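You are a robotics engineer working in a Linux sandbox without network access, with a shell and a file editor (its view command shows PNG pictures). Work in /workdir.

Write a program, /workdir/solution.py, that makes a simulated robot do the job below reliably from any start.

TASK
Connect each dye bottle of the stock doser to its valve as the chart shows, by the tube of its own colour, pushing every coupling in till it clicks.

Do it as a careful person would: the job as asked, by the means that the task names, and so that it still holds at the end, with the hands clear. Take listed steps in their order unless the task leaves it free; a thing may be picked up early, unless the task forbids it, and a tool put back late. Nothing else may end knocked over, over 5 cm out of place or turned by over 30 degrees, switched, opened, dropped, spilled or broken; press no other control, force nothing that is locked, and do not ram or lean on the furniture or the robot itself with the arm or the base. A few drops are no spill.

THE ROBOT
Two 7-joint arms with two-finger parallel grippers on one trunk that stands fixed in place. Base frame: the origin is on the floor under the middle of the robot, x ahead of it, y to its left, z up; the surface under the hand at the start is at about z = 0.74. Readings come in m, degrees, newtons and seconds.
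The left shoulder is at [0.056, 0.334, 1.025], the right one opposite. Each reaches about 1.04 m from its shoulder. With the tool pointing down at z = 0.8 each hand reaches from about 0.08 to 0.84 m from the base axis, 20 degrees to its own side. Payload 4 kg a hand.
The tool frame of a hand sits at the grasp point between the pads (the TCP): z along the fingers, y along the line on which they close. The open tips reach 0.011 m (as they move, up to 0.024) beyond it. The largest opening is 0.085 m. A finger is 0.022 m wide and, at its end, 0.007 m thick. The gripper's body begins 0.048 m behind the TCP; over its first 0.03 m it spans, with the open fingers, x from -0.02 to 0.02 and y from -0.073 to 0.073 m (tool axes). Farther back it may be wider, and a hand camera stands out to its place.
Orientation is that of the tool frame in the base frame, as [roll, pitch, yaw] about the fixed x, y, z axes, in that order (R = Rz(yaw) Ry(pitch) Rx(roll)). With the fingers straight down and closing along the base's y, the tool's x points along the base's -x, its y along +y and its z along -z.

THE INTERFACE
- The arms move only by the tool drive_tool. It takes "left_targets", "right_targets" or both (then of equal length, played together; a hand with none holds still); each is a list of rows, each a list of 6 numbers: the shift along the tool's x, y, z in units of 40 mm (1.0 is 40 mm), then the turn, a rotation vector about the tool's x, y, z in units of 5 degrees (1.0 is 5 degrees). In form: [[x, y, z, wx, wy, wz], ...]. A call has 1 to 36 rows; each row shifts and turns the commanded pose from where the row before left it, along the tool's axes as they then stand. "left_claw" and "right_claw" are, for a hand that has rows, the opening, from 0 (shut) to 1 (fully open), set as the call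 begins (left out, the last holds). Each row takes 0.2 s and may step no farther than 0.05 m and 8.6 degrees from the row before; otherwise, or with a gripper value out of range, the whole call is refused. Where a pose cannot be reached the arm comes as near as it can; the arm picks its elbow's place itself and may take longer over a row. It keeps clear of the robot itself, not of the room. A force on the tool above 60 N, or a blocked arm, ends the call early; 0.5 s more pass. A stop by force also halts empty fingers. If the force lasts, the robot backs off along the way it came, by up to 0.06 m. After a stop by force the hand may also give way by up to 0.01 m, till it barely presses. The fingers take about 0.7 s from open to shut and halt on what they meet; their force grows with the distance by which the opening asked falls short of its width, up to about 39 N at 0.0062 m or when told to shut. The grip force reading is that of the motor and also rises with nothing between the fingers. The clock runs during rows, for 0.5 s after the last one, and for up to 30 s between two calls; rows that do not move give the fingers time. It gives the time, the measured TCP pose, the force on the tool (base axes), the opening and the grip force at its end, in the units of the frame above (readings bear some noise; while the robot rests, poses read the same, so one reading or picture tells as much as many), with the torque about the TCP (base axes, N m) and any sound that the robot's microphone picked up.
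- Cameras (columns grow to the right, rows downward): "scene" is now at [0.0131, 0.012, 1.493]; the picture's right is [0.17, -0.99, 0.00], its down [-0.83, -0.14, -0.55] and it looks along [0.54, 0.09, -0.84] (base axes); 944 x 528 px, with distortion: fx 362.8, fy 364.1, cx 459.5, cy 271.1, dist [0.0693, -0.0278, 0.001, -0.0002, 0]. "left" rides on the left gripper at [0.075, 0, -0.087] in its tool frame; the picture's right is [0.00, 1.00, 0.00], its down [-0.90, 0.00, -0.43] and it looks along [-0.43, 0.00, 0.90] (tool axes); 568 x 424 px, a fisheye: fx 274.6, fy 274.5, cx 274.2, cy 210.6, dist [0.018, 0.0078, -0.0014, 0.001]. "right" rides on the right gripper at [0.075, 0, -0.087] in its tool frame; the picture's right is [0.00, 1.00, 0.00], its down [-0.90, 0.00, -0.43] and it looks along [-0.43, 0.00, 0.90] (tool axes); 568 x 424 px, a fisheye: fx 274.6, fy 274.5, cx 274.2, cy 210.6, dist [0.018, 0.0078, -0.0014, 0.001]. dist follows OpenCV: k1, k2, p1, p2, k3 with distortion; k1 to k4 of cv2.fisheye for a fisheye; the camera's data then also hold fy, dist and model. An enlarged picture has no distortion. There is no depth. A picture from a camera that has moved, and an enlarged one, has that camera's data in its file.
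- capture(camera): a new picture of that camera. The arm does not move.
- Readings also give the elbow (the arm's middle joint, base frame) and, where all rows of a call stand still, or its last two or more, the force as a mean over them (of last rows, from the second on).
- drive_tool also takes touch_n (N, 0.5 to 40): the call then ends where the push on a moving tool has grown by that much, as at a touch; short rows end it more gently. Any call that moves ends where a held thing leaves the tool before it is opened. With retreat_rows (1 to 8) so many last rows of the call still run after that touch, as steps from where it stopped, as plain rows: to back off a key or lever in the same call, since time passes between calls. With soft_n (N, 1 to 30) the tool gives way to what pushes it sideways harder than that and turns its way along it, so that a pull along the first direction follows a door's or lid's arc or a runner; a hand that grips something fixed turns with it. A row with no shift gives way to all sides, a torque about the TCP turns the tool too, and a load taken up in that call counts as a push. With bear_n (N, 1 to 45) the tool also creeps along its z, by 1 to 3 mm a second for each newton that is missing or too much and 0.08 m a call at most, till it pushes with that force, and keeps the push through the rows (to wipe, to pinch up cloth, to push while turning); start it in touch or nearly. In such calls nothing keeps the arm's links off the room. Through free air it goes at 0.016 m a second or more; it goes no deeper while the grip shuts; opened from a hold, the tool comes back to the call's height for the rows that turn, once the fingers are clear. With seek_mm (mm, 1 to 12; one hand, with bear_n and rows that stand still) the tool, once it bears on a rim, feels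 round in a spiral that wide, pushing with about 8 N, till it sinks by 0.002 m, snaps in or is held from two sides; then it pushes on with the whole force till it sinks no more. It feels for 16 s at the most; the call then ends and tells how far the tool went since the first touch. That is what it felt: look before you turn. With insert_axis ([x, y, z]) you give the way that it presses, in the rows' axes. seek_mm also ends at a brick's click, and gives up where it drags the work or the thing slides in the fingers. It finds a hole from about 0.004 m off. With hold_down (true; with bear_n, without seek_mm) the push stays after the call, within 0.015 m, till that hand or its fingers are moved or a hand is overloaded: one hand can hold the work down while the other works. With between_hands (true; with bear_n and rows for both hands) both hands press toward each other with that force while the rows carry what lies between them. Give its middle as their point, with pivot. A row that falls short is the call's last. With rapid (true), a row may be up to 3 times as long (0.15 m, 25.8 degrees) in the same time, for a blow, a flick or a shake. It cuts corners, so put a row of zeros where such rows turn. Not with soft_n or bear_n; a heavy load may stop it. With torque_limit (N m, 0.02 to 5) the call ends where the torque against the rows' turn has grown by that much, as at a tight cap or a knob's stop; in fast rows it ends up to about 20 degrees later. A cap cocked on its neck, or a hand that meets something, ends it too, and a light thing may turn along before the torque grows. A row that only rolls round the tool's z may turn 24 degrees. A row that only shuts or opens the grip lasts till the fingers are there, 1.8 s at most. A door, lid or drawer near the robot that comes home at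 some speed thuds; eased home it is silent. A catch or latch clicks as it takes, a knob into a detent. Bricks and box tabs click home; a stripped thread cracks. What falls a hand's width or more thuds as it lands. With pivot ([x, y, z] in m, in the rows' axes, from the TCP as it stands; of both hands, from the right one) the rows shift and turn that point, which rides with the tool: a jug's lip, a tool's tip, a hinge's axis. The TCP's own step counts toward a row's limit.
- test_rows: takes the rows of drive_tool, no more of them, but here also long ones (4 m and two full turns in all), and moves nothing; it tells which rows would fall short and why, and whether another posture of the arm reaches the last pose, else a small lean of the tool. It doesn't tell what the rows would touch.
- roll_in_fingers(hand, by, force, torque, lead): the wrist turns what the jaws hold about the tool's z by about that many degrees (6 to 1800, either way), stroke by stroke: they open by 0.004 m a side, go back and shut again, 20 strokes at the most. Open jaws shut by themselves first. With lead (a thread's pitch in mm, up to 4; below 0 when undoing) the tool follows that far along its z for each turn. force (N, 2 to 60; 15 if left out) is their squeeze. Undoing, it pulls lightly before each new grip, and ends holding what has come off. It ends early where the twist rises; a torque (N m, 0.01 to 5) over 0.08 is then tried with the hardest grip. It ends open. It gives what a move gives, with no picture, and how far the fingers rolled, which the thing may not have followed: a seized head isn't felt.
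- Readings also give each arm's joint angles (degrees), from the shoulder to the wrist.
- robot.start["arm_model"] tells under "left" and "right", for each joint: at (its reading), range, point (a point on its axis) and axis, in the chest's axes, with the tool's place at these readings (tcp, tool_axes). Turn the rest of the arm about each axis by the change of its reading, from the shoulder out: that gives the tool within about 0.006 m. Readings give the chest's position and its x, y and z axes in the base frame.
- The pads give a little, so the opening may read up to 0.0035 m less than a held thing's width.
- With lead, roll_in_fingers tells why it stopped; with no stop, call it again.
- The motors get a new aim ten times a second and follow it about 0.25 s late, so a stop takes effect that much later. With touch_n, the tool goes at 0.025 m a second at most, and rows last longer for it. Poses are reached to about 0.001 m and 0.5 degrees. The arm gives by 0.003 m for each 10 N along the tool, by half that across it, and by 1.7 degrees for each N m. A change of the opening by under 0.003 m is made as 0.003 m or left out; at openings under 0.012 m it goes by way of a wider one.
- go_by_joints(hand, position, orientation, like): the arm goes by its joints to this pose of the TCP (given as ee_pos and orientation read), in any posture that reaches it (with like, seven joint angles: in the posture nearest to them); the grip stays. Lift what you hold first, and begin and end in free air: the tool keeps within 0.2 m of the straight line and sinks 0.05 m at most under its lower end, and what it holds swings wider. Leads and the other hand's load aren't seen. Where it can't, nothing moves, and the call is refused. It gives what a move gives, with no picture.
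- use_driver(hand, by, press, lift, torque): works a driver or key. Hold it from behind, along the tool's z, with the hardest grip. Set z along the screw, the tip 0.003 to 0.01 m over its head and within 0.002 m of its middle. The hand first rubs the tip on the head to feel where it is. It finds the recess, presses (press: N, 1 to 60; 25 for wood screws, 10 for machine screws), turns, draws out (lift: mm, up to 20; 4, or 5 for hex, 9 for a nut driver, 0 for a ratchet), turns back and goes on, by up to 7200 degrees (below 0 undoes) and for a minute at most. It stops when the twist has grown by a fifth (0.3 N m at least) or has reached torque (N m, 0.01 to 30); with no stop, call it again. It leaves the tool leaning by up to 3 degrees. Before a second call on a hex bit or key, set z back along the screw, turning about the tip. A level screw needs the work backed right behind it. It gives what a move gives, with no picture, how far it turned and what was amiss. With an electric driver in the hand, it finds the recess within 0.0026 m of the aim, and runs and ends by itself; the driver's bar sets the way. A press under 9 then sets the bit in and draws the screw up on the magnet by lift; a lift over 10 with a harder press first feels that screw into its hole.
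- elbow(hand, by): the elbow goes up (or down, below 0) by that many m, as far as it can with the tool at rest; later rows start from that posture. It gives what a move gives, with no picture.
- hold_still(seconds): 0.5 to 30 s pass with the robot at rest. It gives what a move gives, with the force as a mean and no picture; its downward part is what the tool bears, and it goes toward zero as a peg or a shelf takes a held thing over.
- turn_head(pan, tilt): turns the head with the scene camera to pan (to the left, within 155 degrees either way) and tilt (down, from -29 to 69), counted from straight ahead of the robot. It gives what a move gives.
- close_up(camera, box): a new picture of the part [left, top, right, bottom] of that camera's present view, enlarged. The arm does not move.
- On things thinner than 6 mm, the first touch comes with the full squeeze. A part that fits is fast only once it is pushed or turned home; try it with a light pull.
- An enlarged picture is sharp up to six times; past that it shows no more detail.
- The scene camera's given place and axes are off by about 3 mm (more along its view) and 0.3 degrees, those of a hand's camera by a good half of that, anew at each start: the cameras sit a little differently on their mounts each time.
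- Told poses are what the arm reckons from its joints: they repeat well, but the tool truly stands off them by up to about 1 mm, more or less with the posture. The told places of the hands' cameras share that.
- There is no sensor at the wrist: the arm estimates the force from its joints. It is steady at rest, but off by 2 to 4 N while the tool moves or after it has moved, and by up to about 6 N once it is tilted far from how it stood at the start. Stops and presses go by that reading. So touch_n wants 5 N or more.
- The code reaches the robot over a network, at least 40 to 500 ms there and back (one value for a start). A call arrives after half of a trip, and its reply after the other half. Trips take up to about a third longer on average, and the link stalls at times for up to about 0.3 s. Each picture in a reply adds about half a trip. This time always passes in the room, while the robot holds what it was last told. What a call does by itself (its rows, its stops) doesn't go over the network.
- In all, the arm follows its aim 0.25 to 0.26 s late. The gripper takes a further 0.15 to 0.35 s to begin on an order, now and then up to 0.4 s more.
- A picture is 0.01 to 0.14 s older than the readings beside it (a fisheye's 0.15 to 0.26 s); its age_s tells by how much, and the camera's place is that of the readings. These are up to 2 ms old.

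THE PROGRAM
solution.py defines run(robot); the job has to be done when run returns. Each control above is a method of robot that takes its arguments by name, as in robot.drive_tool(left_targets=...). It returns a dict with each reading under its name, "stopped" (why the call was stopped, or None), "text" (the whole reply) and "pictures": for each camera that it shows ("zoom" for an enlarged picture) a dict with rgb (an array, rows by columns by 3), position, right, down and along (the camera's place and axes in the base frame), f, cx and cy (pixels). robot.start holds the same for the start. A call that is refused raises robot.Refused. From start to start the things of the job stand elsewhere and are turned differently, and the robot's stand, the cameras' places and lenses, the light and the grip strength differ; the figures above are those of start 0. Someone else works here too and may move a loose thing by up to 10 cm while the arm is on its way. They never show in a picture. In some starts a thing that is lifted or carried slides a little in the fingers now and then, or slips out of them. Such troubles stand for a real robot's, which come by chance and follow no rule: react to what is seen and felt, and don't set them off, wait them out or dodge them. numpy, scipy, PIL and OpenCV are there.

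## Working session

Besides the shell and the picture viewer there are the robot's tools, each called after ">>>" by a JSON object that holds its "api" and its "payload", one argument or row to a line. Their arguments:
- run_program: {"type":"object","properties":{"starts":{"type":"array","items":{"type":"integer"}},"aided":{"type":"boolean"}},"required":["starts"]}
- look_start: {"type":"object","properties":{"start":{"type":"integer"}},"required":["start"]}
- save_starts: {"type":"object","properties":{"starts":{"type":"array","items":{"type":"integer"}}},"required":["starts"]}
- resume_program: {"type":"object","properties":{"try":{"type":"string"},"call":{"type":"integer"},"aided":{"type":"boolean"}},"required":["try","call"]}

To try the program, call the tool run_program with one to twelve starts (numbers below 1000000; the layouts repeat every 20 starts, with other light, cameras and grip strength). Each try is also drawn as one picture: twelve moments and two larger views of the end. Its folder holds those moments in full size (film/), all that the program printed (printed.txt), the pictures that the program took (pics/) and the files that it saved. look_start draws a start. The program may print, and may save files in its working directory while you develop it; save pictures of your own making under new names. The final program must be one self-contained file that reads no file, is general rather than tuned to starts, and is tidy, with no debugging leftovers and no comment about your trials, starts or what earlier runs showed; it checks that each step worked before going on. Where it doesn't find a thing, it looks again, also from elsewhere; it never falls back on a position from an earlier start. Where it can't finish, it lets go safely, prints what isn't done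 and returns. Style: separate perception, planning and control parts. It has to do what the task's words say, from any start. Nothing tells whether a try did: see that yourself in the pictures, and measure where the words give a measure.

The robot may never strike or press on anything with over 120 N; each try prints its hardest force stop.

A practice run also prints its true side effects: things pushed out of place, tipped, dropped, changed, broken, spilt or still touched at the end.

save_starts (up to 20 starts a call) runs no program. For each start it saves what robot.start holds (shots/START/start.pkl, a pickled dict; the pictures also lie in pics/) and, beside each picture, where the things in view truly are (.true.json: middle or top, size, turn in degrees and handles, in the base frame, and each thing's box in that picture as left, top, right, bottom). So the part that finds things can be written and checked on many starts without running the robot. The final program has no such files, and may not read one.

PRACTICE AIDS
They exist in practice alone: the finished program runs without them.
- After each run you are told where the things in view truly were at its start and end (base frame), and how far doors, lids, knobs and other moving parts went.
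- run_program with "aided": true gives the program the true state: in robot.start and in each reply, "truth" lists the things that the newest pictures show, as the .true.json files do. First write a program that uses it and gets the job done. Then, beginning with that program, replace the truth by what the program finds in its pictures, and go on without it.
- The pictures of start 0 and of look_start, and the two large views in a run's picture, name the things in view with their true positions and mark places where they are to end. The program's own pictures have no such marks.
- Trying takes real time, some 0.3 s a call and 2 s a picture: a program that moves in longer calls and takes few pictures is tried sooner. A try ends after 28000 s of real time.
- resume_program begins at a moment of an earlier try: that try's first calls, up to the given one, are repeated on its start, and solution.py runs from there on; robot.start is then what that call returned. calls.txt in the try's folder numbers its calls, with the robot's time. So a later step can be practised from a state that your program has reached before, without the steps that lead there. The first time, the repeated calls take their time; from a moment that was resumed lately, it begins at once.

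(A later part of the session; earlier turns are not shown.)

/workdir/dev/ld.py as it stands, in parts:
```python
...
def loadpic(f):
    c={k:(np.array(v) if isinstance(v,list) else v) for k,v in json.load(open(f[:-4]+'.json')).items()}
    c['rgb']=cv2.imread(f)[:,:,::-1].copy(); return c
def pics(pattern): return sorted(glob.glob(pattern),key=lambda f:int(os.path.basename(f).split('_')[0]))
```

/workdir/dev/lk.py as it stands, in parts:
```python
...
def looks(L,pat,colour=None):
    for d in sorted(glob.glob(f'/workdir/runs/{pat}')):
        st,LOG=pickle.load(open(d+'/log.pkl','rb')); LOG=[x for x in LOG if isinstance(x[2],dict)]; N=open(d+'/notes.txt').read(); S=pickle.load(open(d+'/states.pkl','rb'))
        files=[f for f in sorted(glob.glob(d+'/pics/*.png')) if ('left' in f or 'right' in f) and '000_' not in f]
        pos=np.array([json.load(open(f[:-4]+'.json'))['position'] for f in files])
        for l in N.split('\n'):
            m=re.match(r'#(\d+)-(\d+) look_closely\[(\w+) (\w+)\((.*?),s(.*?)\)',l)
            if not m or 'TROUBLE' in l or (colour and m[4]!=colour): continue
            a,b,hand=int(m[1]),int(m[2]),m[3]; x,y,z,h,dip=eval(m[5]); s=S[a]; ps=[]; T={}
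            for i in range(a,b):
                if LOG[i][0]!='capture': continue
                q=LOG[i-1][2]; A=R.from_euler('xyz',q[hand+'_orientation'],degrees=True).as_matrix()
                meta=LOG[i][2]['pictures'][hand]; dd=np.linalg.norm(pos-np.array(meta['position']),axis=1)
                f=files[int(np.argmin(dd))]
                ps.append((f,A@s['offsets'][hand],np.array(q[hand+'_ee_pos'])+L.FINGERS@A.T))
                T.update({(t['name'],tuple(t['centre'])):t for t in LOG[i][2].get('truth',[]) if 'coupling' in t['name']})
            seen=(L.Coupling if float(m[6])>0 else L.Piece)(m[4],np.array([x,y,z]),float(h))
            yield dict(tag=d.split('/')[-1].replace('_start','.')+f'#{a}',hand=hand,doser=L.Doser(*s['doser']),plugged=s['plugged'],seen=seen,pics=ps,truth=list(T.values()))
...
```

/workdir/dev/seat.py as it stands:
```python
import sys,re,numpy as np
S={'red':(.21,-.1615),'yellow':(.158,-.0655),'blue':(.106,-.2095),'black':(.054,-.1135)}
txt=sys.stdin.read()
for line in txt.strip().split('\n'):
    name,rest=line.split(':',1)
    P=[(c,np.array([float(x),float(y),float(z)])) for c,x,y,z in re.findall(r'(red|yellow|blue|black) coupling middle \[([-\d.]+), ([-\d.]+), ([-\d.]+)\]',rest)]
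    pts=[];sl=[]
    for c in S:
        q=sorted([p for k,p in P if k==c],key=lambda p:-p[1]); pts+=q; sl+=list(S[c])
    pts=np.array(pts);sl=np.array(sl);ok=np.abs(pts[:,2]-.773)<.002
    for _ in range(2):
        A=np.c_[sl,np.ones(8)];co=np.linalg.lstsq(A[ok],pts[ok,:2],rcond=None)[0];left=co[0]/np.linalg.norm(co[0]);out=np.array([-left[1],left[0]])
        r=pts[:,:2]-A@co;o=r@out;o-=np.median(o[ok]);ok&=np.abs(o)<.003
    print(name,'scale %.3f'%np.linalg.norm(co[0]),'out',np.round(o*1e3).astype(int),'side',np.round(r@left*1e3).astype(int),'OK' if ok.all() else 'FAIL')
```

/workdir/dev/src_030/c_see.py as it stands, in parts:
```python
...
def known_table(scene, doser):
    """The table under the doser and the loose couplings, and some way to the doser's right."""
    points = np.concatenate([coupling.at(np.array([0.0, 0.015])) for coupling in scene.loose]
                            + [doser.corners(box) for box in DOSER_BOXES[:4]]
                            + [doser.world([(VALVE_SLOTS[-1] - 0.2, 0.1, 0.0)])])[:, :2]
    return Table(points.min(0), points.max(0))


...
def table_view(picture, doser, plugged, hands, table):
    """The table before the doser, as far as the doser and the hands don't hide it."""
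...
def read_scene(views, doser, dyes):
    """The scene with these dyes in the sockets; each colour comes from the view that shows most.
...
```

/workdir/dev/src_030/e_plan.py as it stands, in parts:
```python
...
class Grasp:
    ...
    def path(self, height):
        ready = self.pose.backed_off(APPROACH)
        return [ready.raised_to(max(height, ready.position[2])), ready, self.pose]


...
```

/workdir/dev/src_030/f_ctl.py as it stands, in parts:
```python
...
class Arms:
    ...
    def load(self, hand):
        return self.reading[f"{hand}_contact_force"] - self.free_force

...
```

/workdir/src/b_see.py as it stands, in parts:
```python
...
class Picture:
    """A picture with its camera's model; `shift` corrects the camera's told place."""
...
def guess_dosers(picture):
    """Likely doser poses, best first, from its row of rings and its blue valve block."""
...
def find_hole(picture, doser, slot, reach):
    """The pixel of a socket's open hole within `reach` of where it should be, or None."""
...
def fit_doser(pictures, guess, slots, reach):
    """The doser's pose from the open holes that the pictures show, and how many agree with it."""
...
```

```bash
cd /workdir; python dev/seat.py <<'EOF'
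112: red coupling middle [0.654, 0.205, 0.773], turned -100.0 degrees; red coupling middle [0.609, -0.163, 0.773], turned -104.0 degrees; yellow dosing tube middle [0.515, 0.026, 0.765]; yellow coupling middle [0.62, -0.067, 0.773], turned -89.0 degrees; yellow coupling middle [0.647, 0.154, 0.773], turned -89.0 degrees; blue dosing tube middle [0.512, -0.031, 0.769]; blue coupling middle [0.603, -0.21, 0.773], turned 83.0 degrees; blue coupling middle [0.641, 0.102, 0.773], turned -90.0 degrees; black dosing tube middle [0.51, -0.026, 0.77]; black coupling middle [0.614, -0.115, 0.773], turned -42.0 degrees; black coupling middle [0.635, 0.05, 0.773]
113: red coupling middle [0.614, 0.131, 0.773], turned -105.0 degrees; red coupling middle [0.545, -0.234, 0.773], turned -102.0 degrees; yellow dosing tube middle [0.47, -0.047, 0.758]; yellow coupling middle [0.563, -0.139, 0.773], turned -96.0 degrees; yellow coupling middle [0.605, 0.079, 0.773], turned -73.0 degrees; blue dosing tube middle [0.461, -0.081, 0.764]; blue coupling middle [0.536, -0.281, 0.773], turned 78.0 degrees; blue coupling middle [0.594, 0.029, 0.773], turned 76.0 degrees; black dosing tube middle [0.447, -0.085, 0.753]; black coupling middle [0.554, -0.187, 0.773], turned -100.0 degrees; black coupling middle [0.585, -0.023, 0.773]
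115: red coupling middle [0.667, -0.263, 0.773], turned -86.0 degrees; red coupling middle [0.643, 0.107, 0.773], turned -86.0 degrees; yellow dosing tube middle [0.548, -0.104, 0.768]; yellow coupling middle [0.661, -0.167, 0.773], turned -80.0 degrees; yellow coupling middle [0.646, 0.055, 0.773], turned 93.0 degrees; blue dosing tube middle [0.558, -0.145, 0.774]; blue coupling middle [0.649, 0.003, 0.773], turned 93.0 degrees; blue coupling middle [0.67, -0.311, 0.773], turned 92.0 degrees; black dosing tube middle [0.535, -0.123, 0.761]; black coupling middle [0.664, -0.215, 0.773], turned -82.0 degrees; black coupling middle [0.653, -0.049, 0.773]
116: red coupling middle [0.609, 0.026, 0.773], turned -112.0 degrees; red coupling middle [0.665, -0.34, 0.773], turned 100.0 degrees; yellow dosing tube middle [0.516, -0.148, 0.757]; yellow coupling middle [0.65, -0.246, 0.773], turned 85.0 degrees; yellow coupling middle [0.616, -0.025, 0.773], turned 98.0 degrees; blue dosing tube middle [0.541, -0.242, 0.757]; blue coupling middle [0.672, -0.388, 0.773], turned -71.0 degrees; blue coupling middle [0.624, -0.077, 0.773], turned -78.0 degrees; black dosing tube middle [0.511, -0.224, 0.753]; black coupling middle [0.657, -0.293, 0.773], turned 41.0 degrees; black coupling middle [0.632, -0.128, 0.773]
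117: red coupling middle [0.626, 0.115, 0.773], turned -88.0 degrees; red coupling middle [0.64, -0.255, 0.773], turned -88.0 degrees; yellow dosing tube middle [0.493, -0.068, 0.756]; yellow coupling middle [0.627, 0.063, 0.773], turned 91.0 degrees; yellow coupling middle [0.637, -0.16, 0.773], turned 86.0 degrees; blue dosing tube middle [0.527, -0.132, 0.762]; blue coupling middle [0.642, -0.303, 0.773], turned -48.0 degrees; blue coupling middle [0.63, 0.011, 0.773], turned 77.0 degrees; black dosing tube middle [0.501, -0.119, 0.757]; black coupling middle [0.639, -0.208, 0.773], turned 86.0 degrees; black coupling middle [0.632, -0.041, 0.773]
118: red coupling middle [0.596, 0.06, 0.773], turned -81.0 degrees; red coupling middle [0.689, -0.299, 0.773], turned 104.0 degrees; yellow dosing tube middle [0.526, -0.125, 0.758]; yellow coupling middle [0.665, -0.206, 0.773], turned -73.0 degrees; yellow coupling middle [0.609, 0.01, 0.773], turned -71.0 degrees; blue dosing tube middle [0.533, -0.219, 0.765]; blue coupling middle [0.702, -0.345, 0.773], turned 105.0 degrees; blue coupling middle [0.622, -0.04, 0.773], turned -75.0 degrees; black dosing tube middle [0.521, -0.198, 0.756]; black coupling middle [0.677, -0.252, 0.773], turned -80.0 degrees; black coupling middle [0.635, -0.091, 0.773]
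119: red coupling middle [0.704, 0.174, 0.773], turned 91.0 degrees; red coupling middle [0.677, -0.195, 0.773], turned -95.0 degrees; yellow dosing tube middle [0.594, -0.005, 0.765]; yellow coupling middle [0.685, -0.1, 0.773], turned -90.0 degrees; yellow coupling middle [0.701, 0.122, 0.773], turned 86.0 degrees; blue dosing tube middle [0.584, -0.07, 0.76]; blue coupling middle [0.674, -0.243, 0.773], turned 84.0 degrees; blue coupling middle [0.697, 0.071, 0.773], turned 83.0 degrees; black dosing tube middle [0.554, -0.046, 0.753]; black coupling middle [0.681, -0.148, 0.773], turned -58.0 degrees; black coupling middle [0.693, 0.019, 0.773]
120: red coupling middle [0.627, 0.212, 0.773], turned -110.0 degrees; red coupling middle [0.585, -0.156, 0.773], turned -97.0 degrees; yellow dosing tube middle [0.494, 0.036, 0.758]; yellow coupling middle [0.596, -0.061, 0.773], turned -12.0 degrees; yellow coupling middle [0.621, 0.16, 0.773], turned 79.0 degrees; blue dosing tube middle [0.5, -0.03, 0.756]; blue coupling middle [0.579, -0.204, 0.773], turned 85.0 degrees; blue coupling middle [0.615, 0.109, 0.773], turned 79.0 degrees; black dosing tube middle [0.475, 0.002, 0.754]; black coupling middle [0.591, -0.109, 0.773], turned -91.0 degrees; black coupling middle [0.61, 0.057, 0.773]
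121: red coupling middle [0.577, -0.156, 0.773], turned -17.0 degrees; red coupling middle [0.534, 0.213, 0.773], turned -85.0 degrees; yellow dosing tube middle [0.453, 0.031, 0.756]; yellow coupling middle [0.566, -0.061, 0.773], turned -82.0 degrees; yellow coupling middle [0.541, 0.161, 0.773], turned 83.0 degrees; blue dosing tube middle [0.488, -0.016, 0.768]; blue coupling middle [0.547, 0.109, 0.773], turned 93.0 degrees; blue coupling middle [0.582, -0.204, 0.773], turned -86.0 degrees; black dosing tube middle [0.456, -0.016, 0.755]; black coupling middle [0.571, -0.108, 0.773], turned 94.0 degrees; black coupling middle [0.553, 0.057, 0.773]
122: red coupling middle [0.617, -0.364, 0.773], turned 100.0 degrees; red coupling middle [0.535, -0.002, 0.773], turned 103.0 degrees; yellow dosing tube middle [0.466, -0.208, 0.757]; yellow coupling middle [0.595, -0.27, 0.773], turned -70.0 degrees; yellow coupling middle [0.547, -0.053, 0.773], turned -75.0 degrees; blue dosing tube middle [0.484, -0.275, 0.758]; blue coupling middle [0.627, -0.411, 0.773], turned 102.0 degrees; blue coupling middle [0.558, -0.104, 0.773], turned 102.0 degrees; black dosing tube middle [0.443, -0.275, 0.752]; black coupling middle [0.57, -0.155, 0.773], turned -76.0 degrees; black coupling middle [0.606, -0.317, 0.773]
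123: red coupling middle [0.715, 0.16, 0.773], turned 77.0 degrees; red coupling middle [0.676, -0.209, 0.773], turned 83.0 degrees; yellow dosing tube middle [0.565, -0.017, 0.758]; yellow coupling middle [0.686, -0.114, 0.773], turned -71.0 degrees; yellow coupling middle [0.71, 0.108, 0.773], turned 85.0 degrees; blue dosing tube middle [0.577, -0.104, 0.775]; blue coupling middle [0.672, -0.257, 0.773], turned -97.0 degrees; blue coupling middle [0.705, 0.056, 0.773], turned -96.0 degrees; black dosing tube middle [0.544, -0.052, 0.752]; black coupling middle [0.699, 0.005, 0.773], turned 83.0 degrees; black coupling middle [0.682, -0.161, 0.773]
EOF
cat dev/sv2.py; ls runs/031_start114 runs/031_start114/pics | head -40; for d in runs/031_start1*; do echo $d $(grep -c -i -E 'click|snap' $d/calls.txt) $(cat $d/printed.txt); done
```

```text
112 scale 0.997 out [0 0 0 0 0 0 0 1] side [ 0  0  0  1  0  0 -1  0] OK
113 scale 0.999 out [ 0  0 -1  0  1  0  0  0] side [ 0  0  0  1  0  0 -1  0] OK
115 scale 0.997 out [0 0 0 0 1 0 0 0] side [0 0 0 0 0 0 0 0] OK
116 scale 0.998 out [-1 -1  0  0  0  0  0  0] side [0 0 0 0 0 0 0 0] OK
117 scale 0.997 out [0 1 1 0 0 0 0 0] side [0 0 0 0 0 0 0 0] OK
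118 scale 0.998 out [ 0  0  0  0  0 -1  0  0] side [0 0 0 0 0 0 0 0] OK
119 scale 0.997 out [ 0  1  0 -1  0  0  0  0] side [0 0 0 0 0 0 0 0] OK
120 scale 0.997 out [ 0  0  0  0  0  0 -1 -1] side [0 0 0 0 0 0 0 0] OK
121 scale 0.999 out [1 0 0 0 0 0 0 0] side [ 1  0  0  0  0  0 -1  1] OK
122 scale 0.998 out [0 0 0 0 0 0 0 0] side [ 0  0  0  1  0  0 -1  0] OK
123 scale 0.998 out [ 0  1  0  1 -1  0  0  0] side [0 0 0 0 0 0 0 0] OK
# usage: sv2.py RUN COLS WIDTH FROM TO ; all survey pictures of a run without logs
import sys; from ld import *
run=sys.argv[1]; cols,w,a,b=map(int,sys.argv[2:6]); ims=[]
d=f'/workdir/runs/{run.replace(".","_start")}'
files=[f for f in pics(d+'/pics/*zoom*.png') if json.load(open(f[:-4]+'.json'))['position'][2]>1.3]
print(len(files),[f.split('/')[-1].split('_')[0] for f in files])
for k,f in list(enumerate(files))[a:b]:
    im=cv2.imread(f); im=im[:int(im.shape[0]*.9),:int(im.shape[1]*.86)]
    h=int(w*.6); s=min(w/im.shape[1],h/im.shape[0]); im=cv2.resize(im,None,fx=s,fy=s,interpolation=cv2.INTER_AREA); c=np.zeros((h,w,3),np.uint8); c[:im.shape[0],:im.shape[1]]=im[:h,:w]
    cv2.putText(c,f'{k}:{f.split("/")[-1].split("_")[0]}',(4,h-8),0,.55,(255,0,255),2); ims.append(c)
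ims+=[ims[0]*0]*(-len(ims)%cols); cv2.imwrite(sys.argv[6] if len(sys.argv)>6 else '/workdir/view/t.png',np.vstack([np.hstack(ims[i:i+cols]) for i in range(0,len(ims),cols)]))
runs/031_start114:
calls.txt
film
film.png
pics
printed.txt
solution.py

runs/031_start114/pics:
000_left.json
000_left.png
000_right.json
000_right.png
000_scene.json
000_scene.png
006_scene.json
006_scene.png
007_zoom.json
007_zoom.png
011_zoom.json
011_zoom.png
016_zoom.json
016_zoom.png
018_zoom.json
018_zoom.png
025_right.json
025_right.png
028_right.json
028_right.png
032_right.json
032_right.png
043_zoom.json
043_zoom.png
072_zoom.json
072_zoom.png
078_right.json
078_right.png
081_right.json
081_right.png
084_right.json
runs/031_start112 0 All four tubes are connected.
runs/031_start113 0 All four tubes are connected.
runs/031_start114 0 Not done: the red tube at its bottle, the red tube at its valve.
runs/031_start115 0 All four tubes are connected.
runs/031_start116 0 All four tubes are connected.
runs/031_start117 0 All four tubes are connected.
runs/031_start118 0 All four tubes are connected.
runs/031_start119 0 All four tubes are connected.
runs/031_start120 0 All four tubes are connected.
runs/031_start121 0 All four tubes are connected.
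runs/031_start122 0 All four tubes are connected.
runs/031_start123 0 All four tubes are connected.
```

View /workdir/runs/031_start114/film.png

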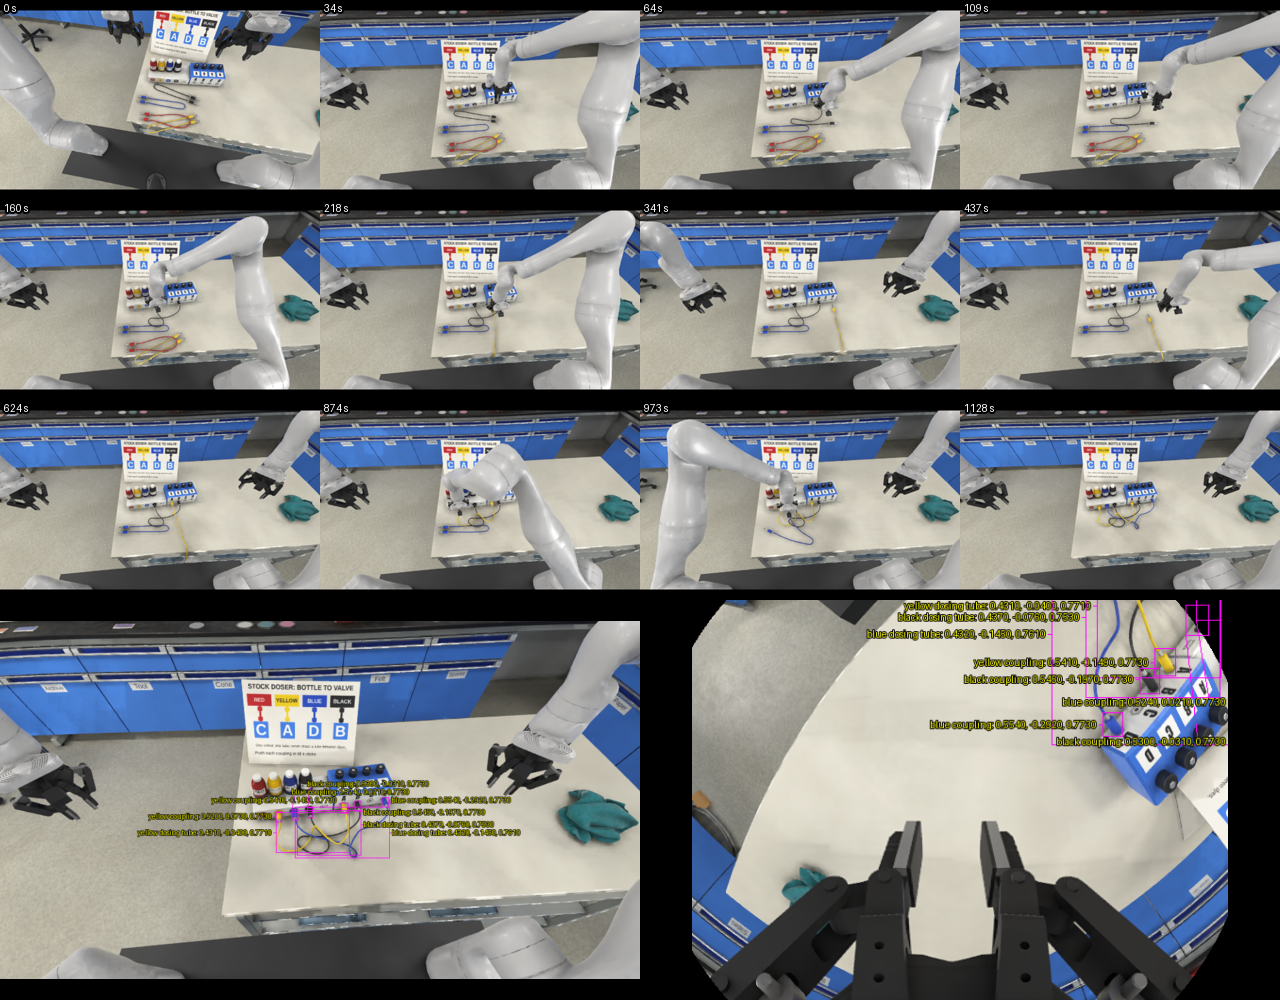

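```bash
cd /workdir/dev; python sv2.py 031.114 3 520 0 9; ls ../runs | grep -E 'start(14|34|54|74|94|114|214)$'; sed -n 120,175p ../runs/031_start114/calls.txt | cut -c1-200
```

```text
15 ['007', '018', '072', '121', '152', '191', '225', '275', '300', '325', '362', '402', '455', '508', '558']
021_start54
027_start214
031_start114
120 228.2 s drive_tool
121 229.6 s drive_tool
122 231.1 s drive_tool
123 233.1 s drive_tool
124 252.1 s drive_tool
125 252.2 s close_up
126 256.7 s drive_tool
127 257.9 s hold_still
128 258.1 s capture
129 262.4 s drive_tool
130 265.2 s drive_tool
131 266.4 s hold_still
132 266.6 s capture
133 271.0 s drive_tool
134 271.6 s test_rows
135 271.8 s test_rows
136 272.0 s test_rows
137 272.2 s test_rows
138 276.5 s drive_tool
139 278.4 s drive_tool
140 279.6 s hold_still
141 279.8 s capture
142 281.2 s drive_tool
143 282.4 s hold_still
144 282.5 s capture
145 284.0 s drive_tool
146 285.1 s hold_still
147 285.3 s capture
148 286.7 s test_rows
149 288.4 s drive_tool
150 289.2 s drive_tool
151 291.3 s drive_tool
152 292.8 s drive_tool
153 293.2 s test_rows
154 306.0 s drive_tool
155 307.5 s drive_tool
156 308.8 s drive_tool
157 310.2 s drive_tool
158 341.4 s drive_tool
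159 347.4 s drive_tool
160 347.6 s close_up
161 351.3 s drive_tool
162 352.5 s hold_still
163 352.6 s capture
164 357.5 s drive_tool
165 360.1 s drive_tool
166 361.3 s hold_still
167 361.5 s capture
168 365.1 s drive_tool
169 365.8 s test_rows
170 368.9 s drive_tool
171 369.9 s drive_tool
172 371.1 s hold_still
173 371.3 s capture
174 372.8 s drive_tool
175 373.9 s hold_still
```

View /workdir/view/t.png

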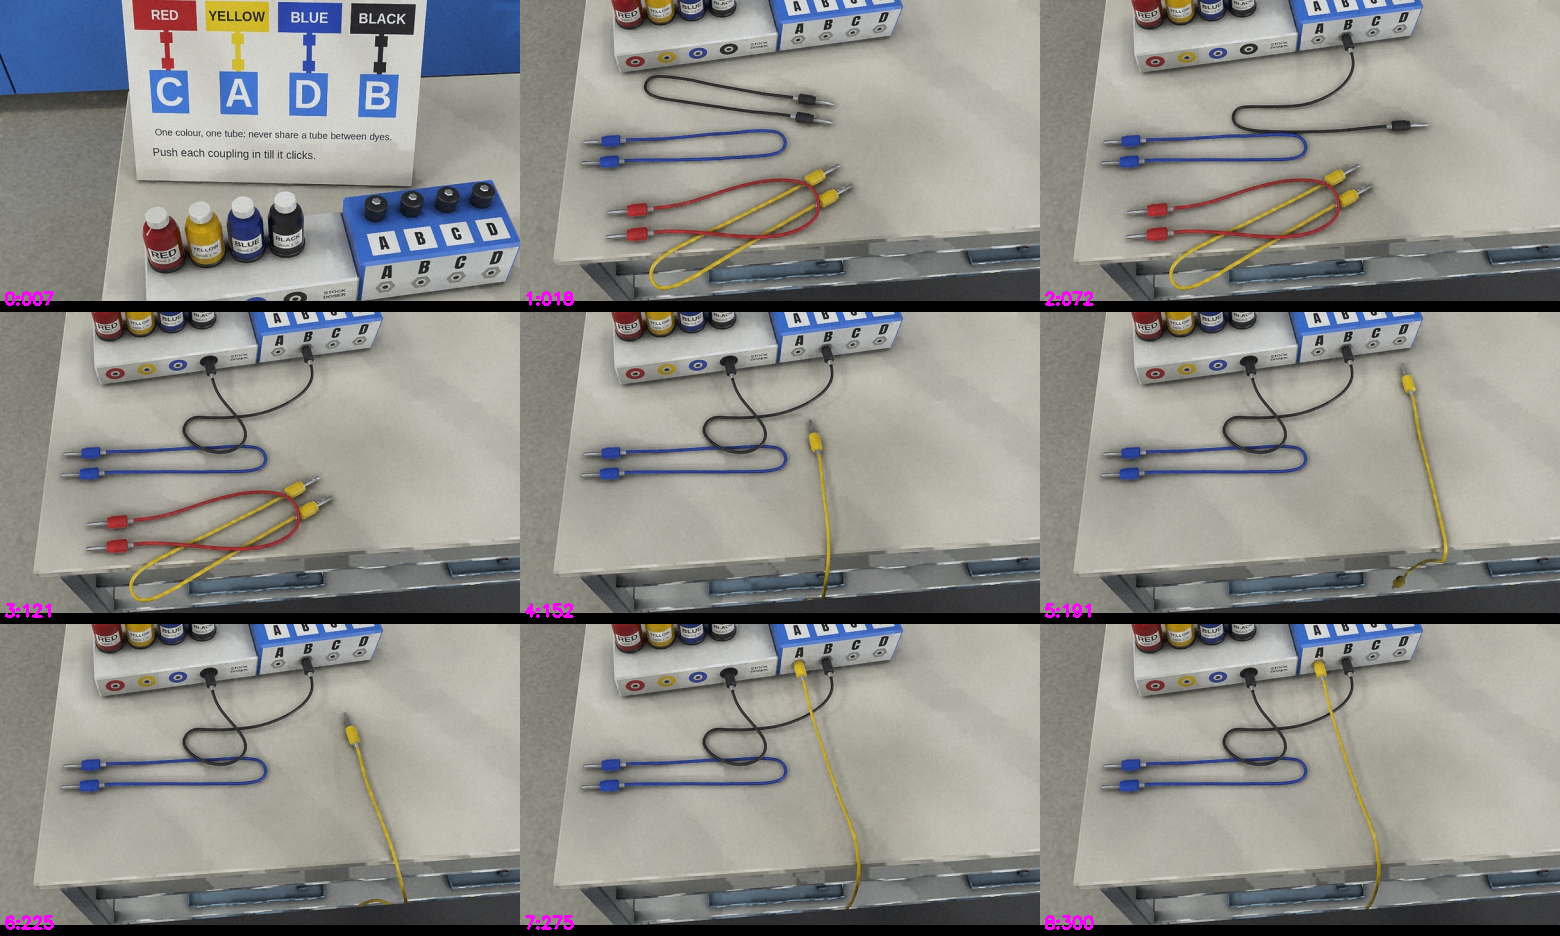

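```bash
cd /workdir/dev; cat ld.py; ls ../runs/031_start114/film; sed -n 95,124p ../runs/031_start114/calls.txt | tr '\n' ';'; echo; ls ../runs/031_start114/pics | grep png | sed -n 15,32p | tr '\n' ' '; echo; ls ../runs | tr '\n' ' '
python - <<'EOF'
import cv2,glob,json,numpy as np,re
ims=[]
for d in sorted(glob.glob('/workdir/runs/0*_start*'),key=lambda d:(int(d.split('start')[1])%20,d)):
    run=int(d.split('/')[-1][:3])
    if run not in (28,31): continue
    fs=[f for f in sorted(glob.glob(d+'/pics/*zoom*.png')) if json.load(open(f[:-4]+'.json'))['position'][2]>1.3]
    im=cv2.imread(fs[1]); im=im[:int(im.shape[0]*.95),:int(im.shape[1]*.8)]
    w=390;h=260; s=min(w/im.shape[1],h/im.shape[0]); im=cv2.resize(im,None,fx=s,fy=s,interpolation=cv2.INTER_AREA); c=np.zeros((h,w,3),np.uint8); c[:im.shape[0],:im.shape[1]]=im[:h,:w]
    cv2.putText(c,d.split('/')[-1],(4,h-8),0,.55,(255,0,255),2); ims.append(c)
cols=4
ims+=[ims[0]*0]*(-len(ims)%cols); cv2.imwrite('/workdir/view/t2.png',np.vstack([np.hstack(ims[i:i+cols]) for i in range(0,len(ims),cols)]))
EOF
```

```text
import glob, pickle, time, numpy as np, cv2, json, os
def lib(upto='z'):
    src=''.join(open(f).read() for f in sorted(glob.glob('/workdir/src/*.py')))
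    open('/workdir/dev/lib_all.py','w').write(src)
    import importlib, lib_all; return importlib.reload(lib_all)
def survey(s): return pickle.load(open(f'/workdir/runs/010_start{s}/survey.pkl','rb'))
def truth(s): return json.load(open(f'/workdir/shots/{s}/pics/000_scene.true.json'))['things']
def loadpic(f):
    c={k:(np.array(v) if isinstance(v,list) else v) for k,v in json.load(open(f[:-4]+'.json')).items()}
    c['rgb']=cv2.imread(f)[:,:,::-1].copy(); return c
def pics(pattern): return sorted(glob.glob(pattern),key=lambda f:int(os.path.basename(f).split('_')[0]))
00_0s.png
01_34s.png
02_64s.png
03_109s.png
04_160s.png
05_218s.png
06_341s.png
07_437s.png
08_624s.png
09_874s.png
10_973s.png
11_1128s.png
95 157.0 s drive_tool;96 158.8 s drive_tool;97 160.1 s drive_tool;98 183.2 s drive_tool;99 183.4 s close_up;100 184.9 s test_rows;101 188.1 s drive_tool;102 189.3 s drive_tool;103 190.5 s hold_still;104 190.7 s capture;105 192.9 s drive_tool;106 194.0 s hold_still;107 194.2 s capture;108 196.4 s drive_tool;109 197.6 s hold_still;110 197.7 s capture;111 199.4 s test_rows;112 201.7 s drive_tool;113 202.5 s drive_tool;114 204.9 s drive_tool;115 206.4 s drive_tool;116 217.8 s drive_tool;117 219.0 s hold_still;118 219.2 s close_up;119 220.3 s test_rows;120 228.2 s drive_tool;121 229.6 s drive_tool;122 231.1 s drive_tool;123 233.1 s drive_tool;124 252.1 s drive_tool;
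081_right.png 084_right.png 096_zoom.png 121_zoom.png 126_right.png 130_right.png 133_right.png 143_zoom.png 152_zoom.png 155_left.png 160_right.png 169_left.png 173_left.png 176_left.png 191_zoom.png 194_left.png 199_right.png 205_right.png 
002_start0 003_start0 004_start0 005_start0 006_start0 007_start0 008_start0 009_start1 009_start2 009_start3 009_start8 010_start0 010_start1 010_start2 010_start3 010_start4 010_start5 010_start6 010_start7 010_start8 010_start9 011_start0 011_start3 011_start5 011_start7 012_start0 012_start3 012_start5 012_start6 012_start7 012_start8 013_start0 013_start1 013_start3 013_start5 013_start7 013_start8 014_start0 014_start2 014_start3 014_start5 014_start6 014_start9 015_start2 016_start2 017_start0 018_start1 018_start10 018_start11 018_start13 018_start15 018_start17 018_start18 018_start19 018_start3 018_start4 018_start5 018_start7 019_start10 020_start21 020_start22 020_start23 020_start24 020_start26 020_start28 020_start29 020_start30 020_start32 020_start35 020_start36 020_start37 021_start40 021_start41 021_start45 021_start47 021_start49 021_start51 021_start52 021_start53 021_start54 021_start55 021_start58 021_start59 022_start47 023_start45 024_start49 025_start40 025_start45 025_start47 025_start49 025_start52 025_start53 025_start55 025_start61 025_start63 025_start64 025_start76 025_start77 026_start49 026_start55 026_start63 026_start66 026_start68 026_start75 026_start80 026_start85 026_start92 026_start93 026_start96 026_start97 027_start201 027_start202 027_start204 027_start205 027_start207 027_start209 027_start210 027_start211 027_start214 027_start215 027_start218 027_start219 028_start100 028_start101 028_start102 028_start103 028_start104 028_start105 028_start106 028_start107 028_start108 028_start109 028_start110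 028_start111 029_start110 030_start104 031_start112 031_start113 031_start114 031_start115 031_start116 031_start117 031_start118 031_start119 031_start120 031_start121 031_start122 031_start123 
```

View /workdir/view/t2.png

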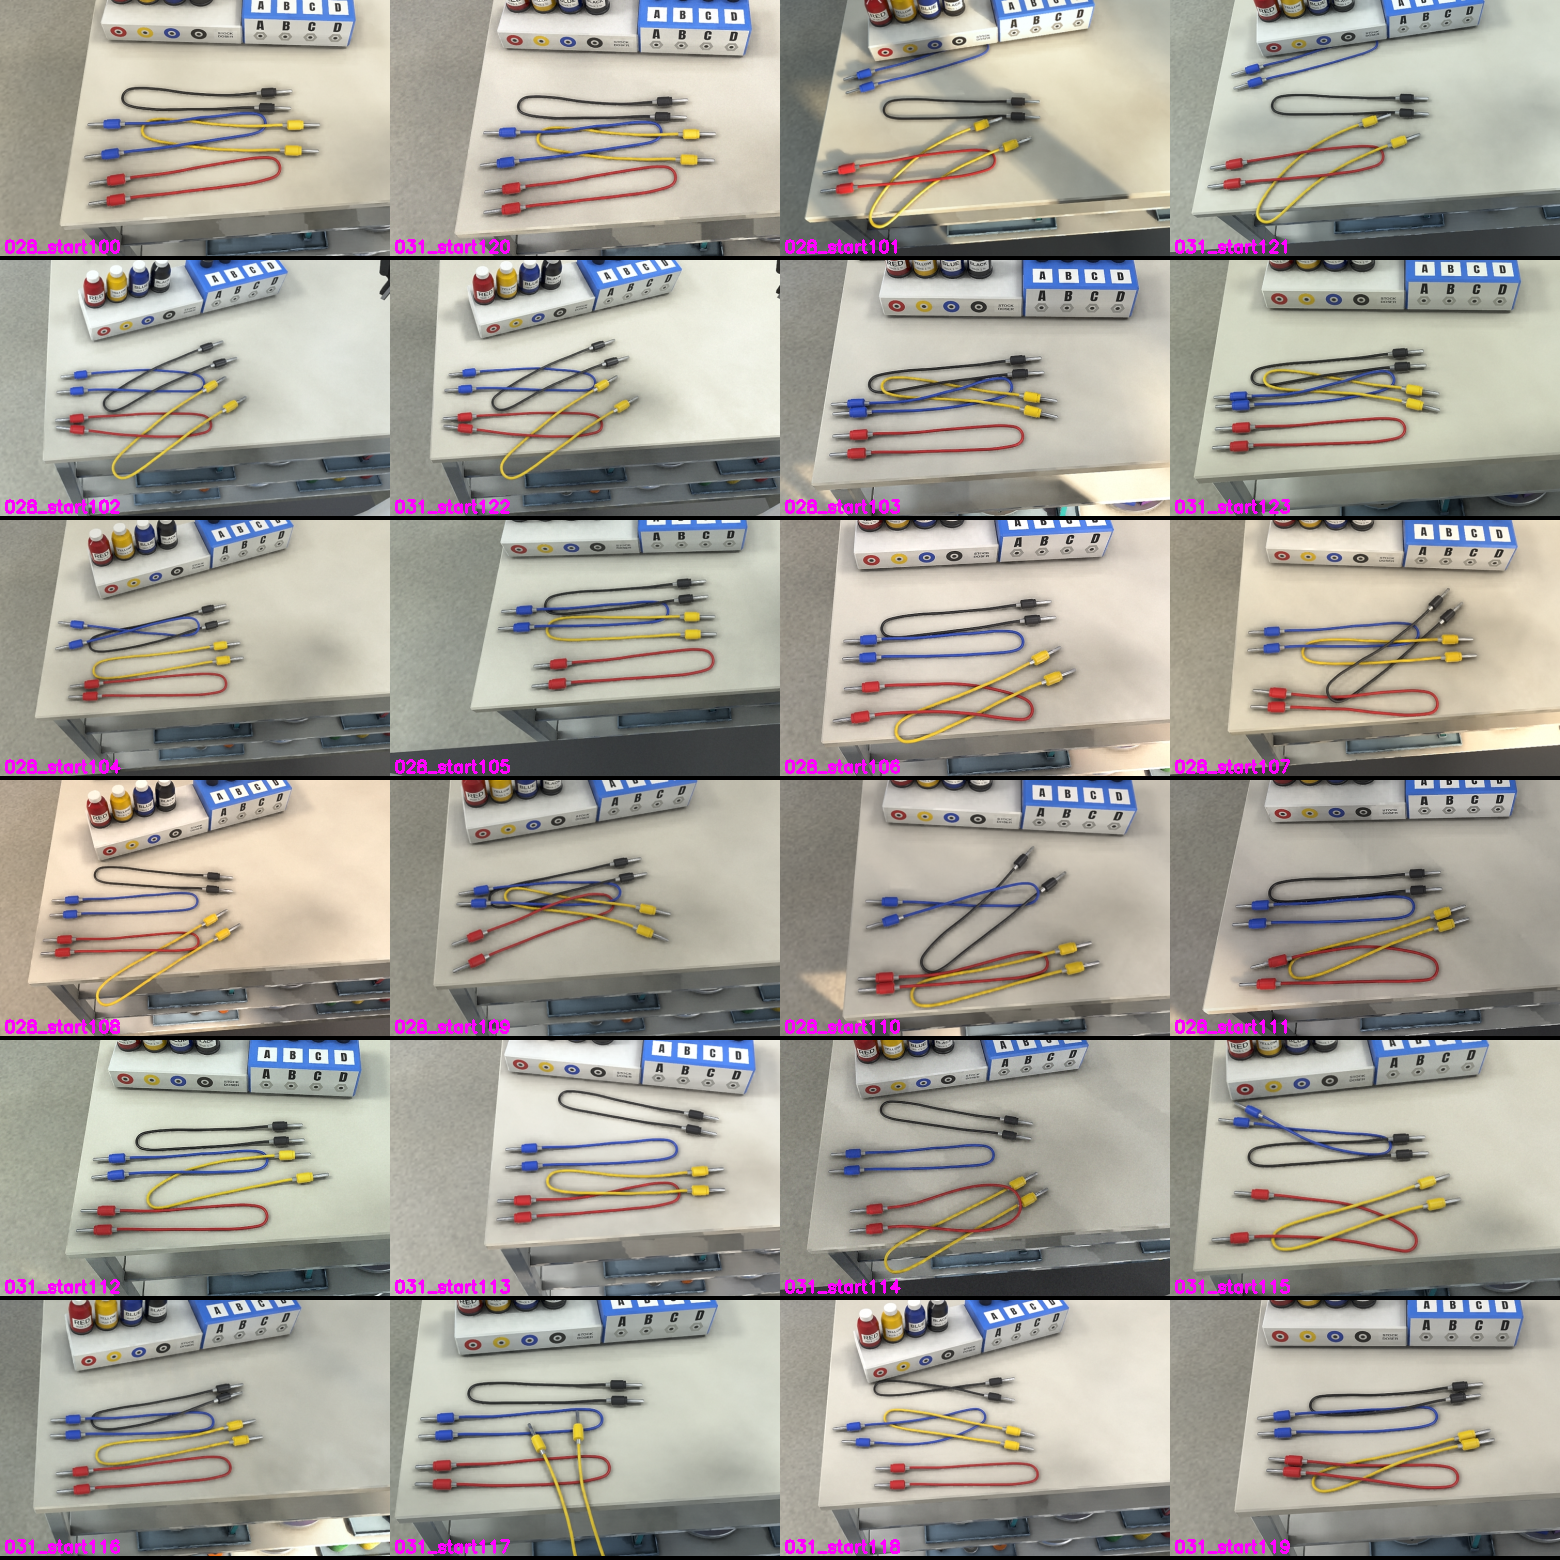

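```bash
cd /workdir/dev; python sv2.py 021.54 4 390 1 9 ../view/a.png; python sv2.py 027.214 4 390 1 9 ../view/b.png; python sv2.py 028.101 4 390 1 9 ../view/c.png; python - <<'EOF'
import cv2,numpy as np
cv2.imwrite('/workdir/view/t.png',np.vstack([cv2.imread(f'/workdir/view/{n}.png') for n in 'abc']))
d='/workdir/runs/031_start114/'
ims=[cv2.imread(d+'pics/126_right.png'),cv2.imread(d+'pics/133_right.png'),cv2.imread(d+'film/05_218s.png')]
ims=[cv2.resize(i,None,fx=480/i.shape[0],fy=480/i.shape[0]) for i in ims]
cv2.imwrite('/workdir/view/t2.png',np.hstack(ims))
EOF
tail -3 ../runs/021_start54/printed.txt | cut -c1-200; tail -3 ../runs/027_start214/printed.txt | cut -c1-200
```

```text
11 ['007', '021', '068', '115', '159', '206', '250', '290', '314', '358', '401']
13 ['007', '018', '068', '115', '159', '206', '253', '298', '325', '341', '383', '399', '438']
12 ['008', '020', '067', '113', '143', '193', '240', '264', '310', '355', '402', '444']
All four tubes are connected.
All four tubes are connected.
```

View /workdir/view/t.png

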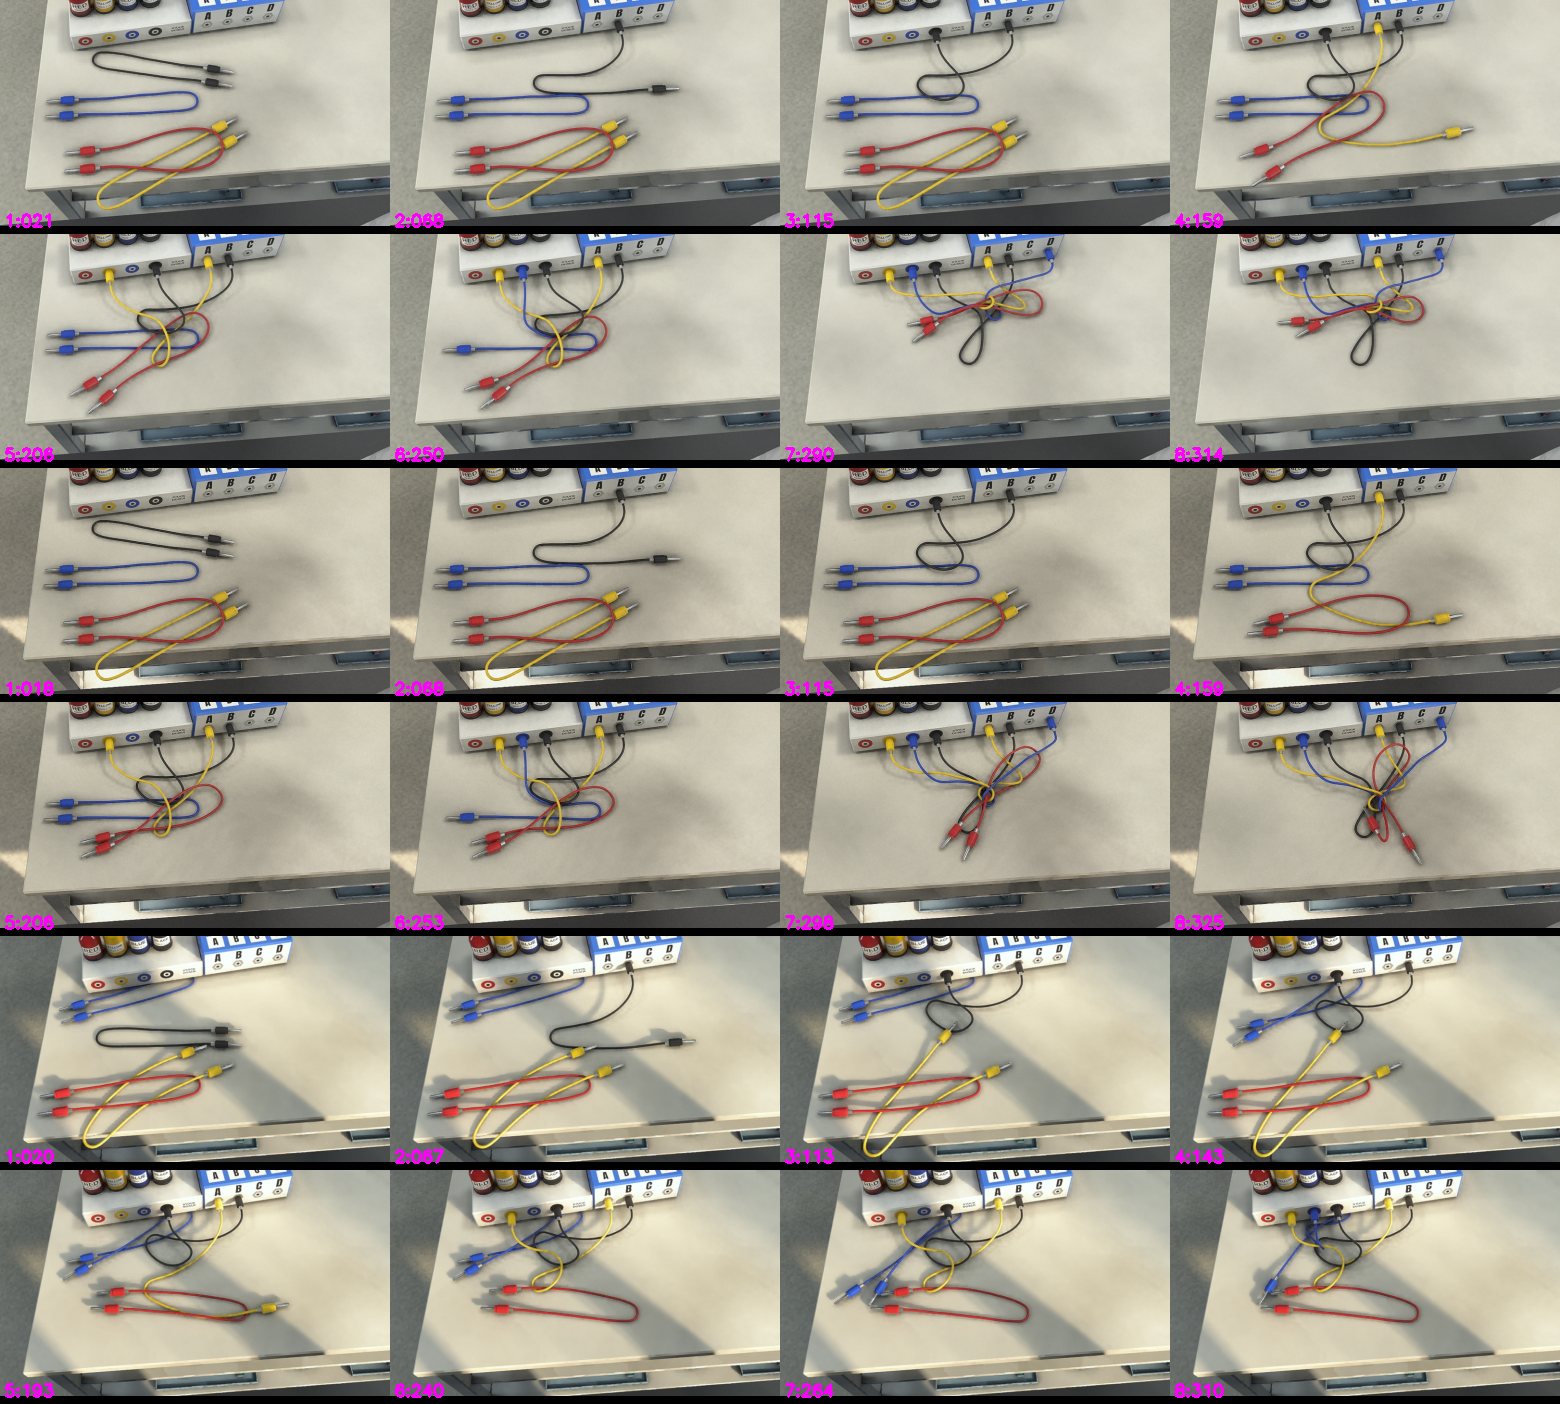

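View /workdir/view/t2.png

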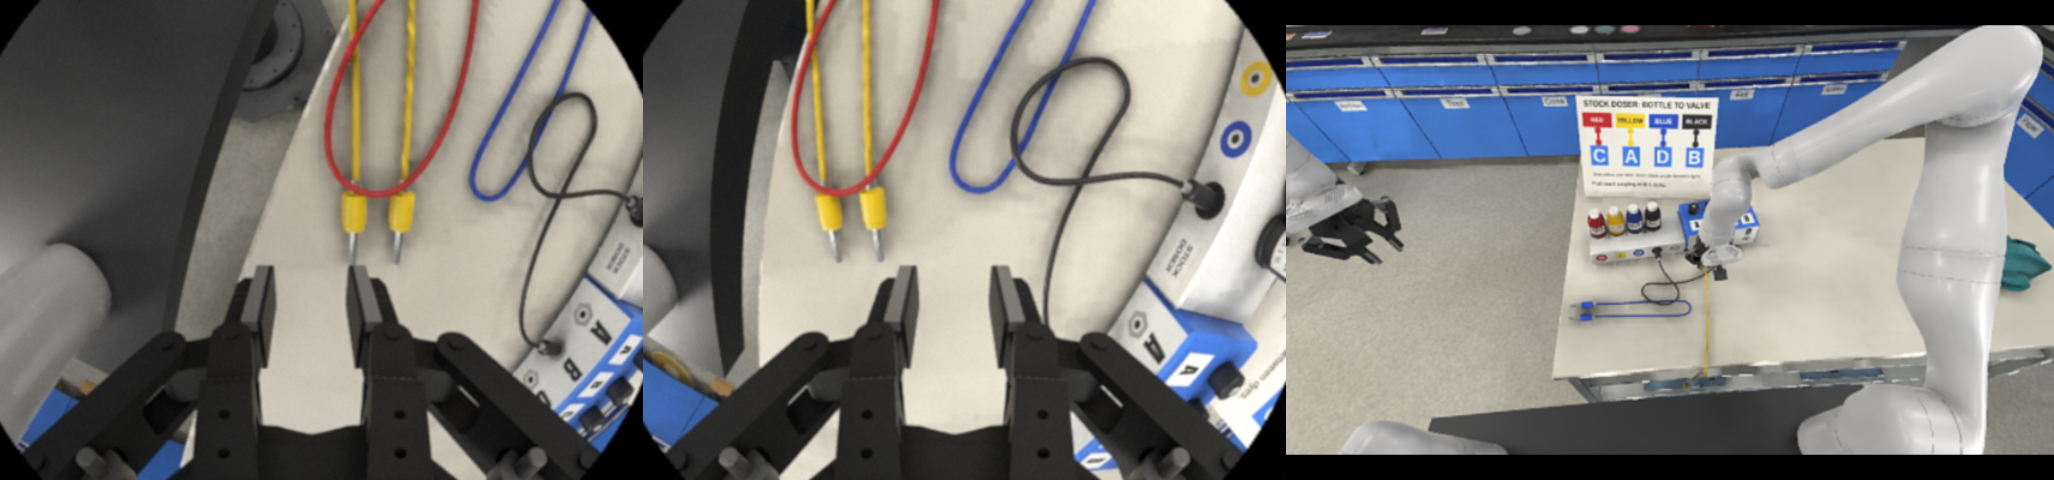

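```bash
cd /workdir/dev; nproc; cat > t_over0.py <<'EOF'
# cache the scenes of the first surveys of all runs
import sys; from ld import *
from multiprocessing import Pool
L=lib()
def one(d):
    try:
        allp=pics(d+'/pics/*.png')
        zs=[f for f in allp if 'zoom' in f and json.load(open(f[:-4]+'.json'))['position'][2]>1.3]
        sc=[f for f in allp if f.endswith('scene.png') and not os.path.basename(f).startswith('000')][0]
        g=L.guess_dosers(L.Picture(loadpic(sc)))[0]
        doser,n=L.fit_doser([L.Picture(loadpic(zs[0]))],g,L.SLOTS,0.012)
        links={'red':(.21,-.1615),'yellow':(.158,-.0655),'blue':(.106,-.2095),'black':(.054,-.1135)}
        out=[];table=None
        for f in zs[1:]:
            p=L.Picture(loadpic(f))
            plugged={s:c for c,ss in links.items() for s in ss if L.find_hole(p,doser,s,0.004) is None} if table else {}
            if len(plugged)>5: break
            v=L.table_view(p,doser,plugged,[],table)
            s=L.read_scene([v],doser,plugged)
            if table is None: table=L.known_table(s,doser)
            for a in ('rgb','ratio','slopes','points','tint'): delattr(v,a)
            v.dyes={c:np.float16(x) for c,x in v.dyes.items()}
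            out.append((f,s,doser,table))
        pickle.dump(out,open('/tmp/over/'+d.split('/')[-1]+'.pkl','wb'))
        return len(out)
    except Exception as e: return repr(e)
os.makedirs('/tmp/over',exist_ok=True)
ds=[d for d in sorted(glob.glob('/workdir/runs/0*_start*')) if int(d.split('/')[-1][:3]) in (18,20,21,25,26,27,28,31)]
cv2.setNumThreads(1)
with Pool(int(os.cpu_count())) as P: print(P.map(one,ds,1))
EOF
time OMP_NUM_THREADS=1 timeout 560 python t_over0.py; du -sh /tmp/over
```

```text
2
[10, 5, 7, 7, 13, 8, 8, 10, 14, 10, 6, 9, 14, 7, 8, 7, 9, 7, 6, 10, 6, 17, 8, 7, 24, 9, 7, 1, 9, 7, 6, 8, 6, 8, 12, 10, 6, 6, 9, 6, 6, 6, 8, 10, 7, 9, 8, 6, 6, 8, 8, 6, 6, 8, 6, 6, 6, 6, 8, 6, 5, 7, 10, 6, 8, 6, 12, 7, 6, 8, 8, 9, 6, 8, 7, 8, 26, 6, 6, 8, 10, 6, 26, 7, 6, 6, 13, 9, 8, 6, 8, 10, 6, 8, 7, 8]
4.1G	/tmp/over
real	3m42.648s
user	7m6.433s
sys	0m7.643s
```

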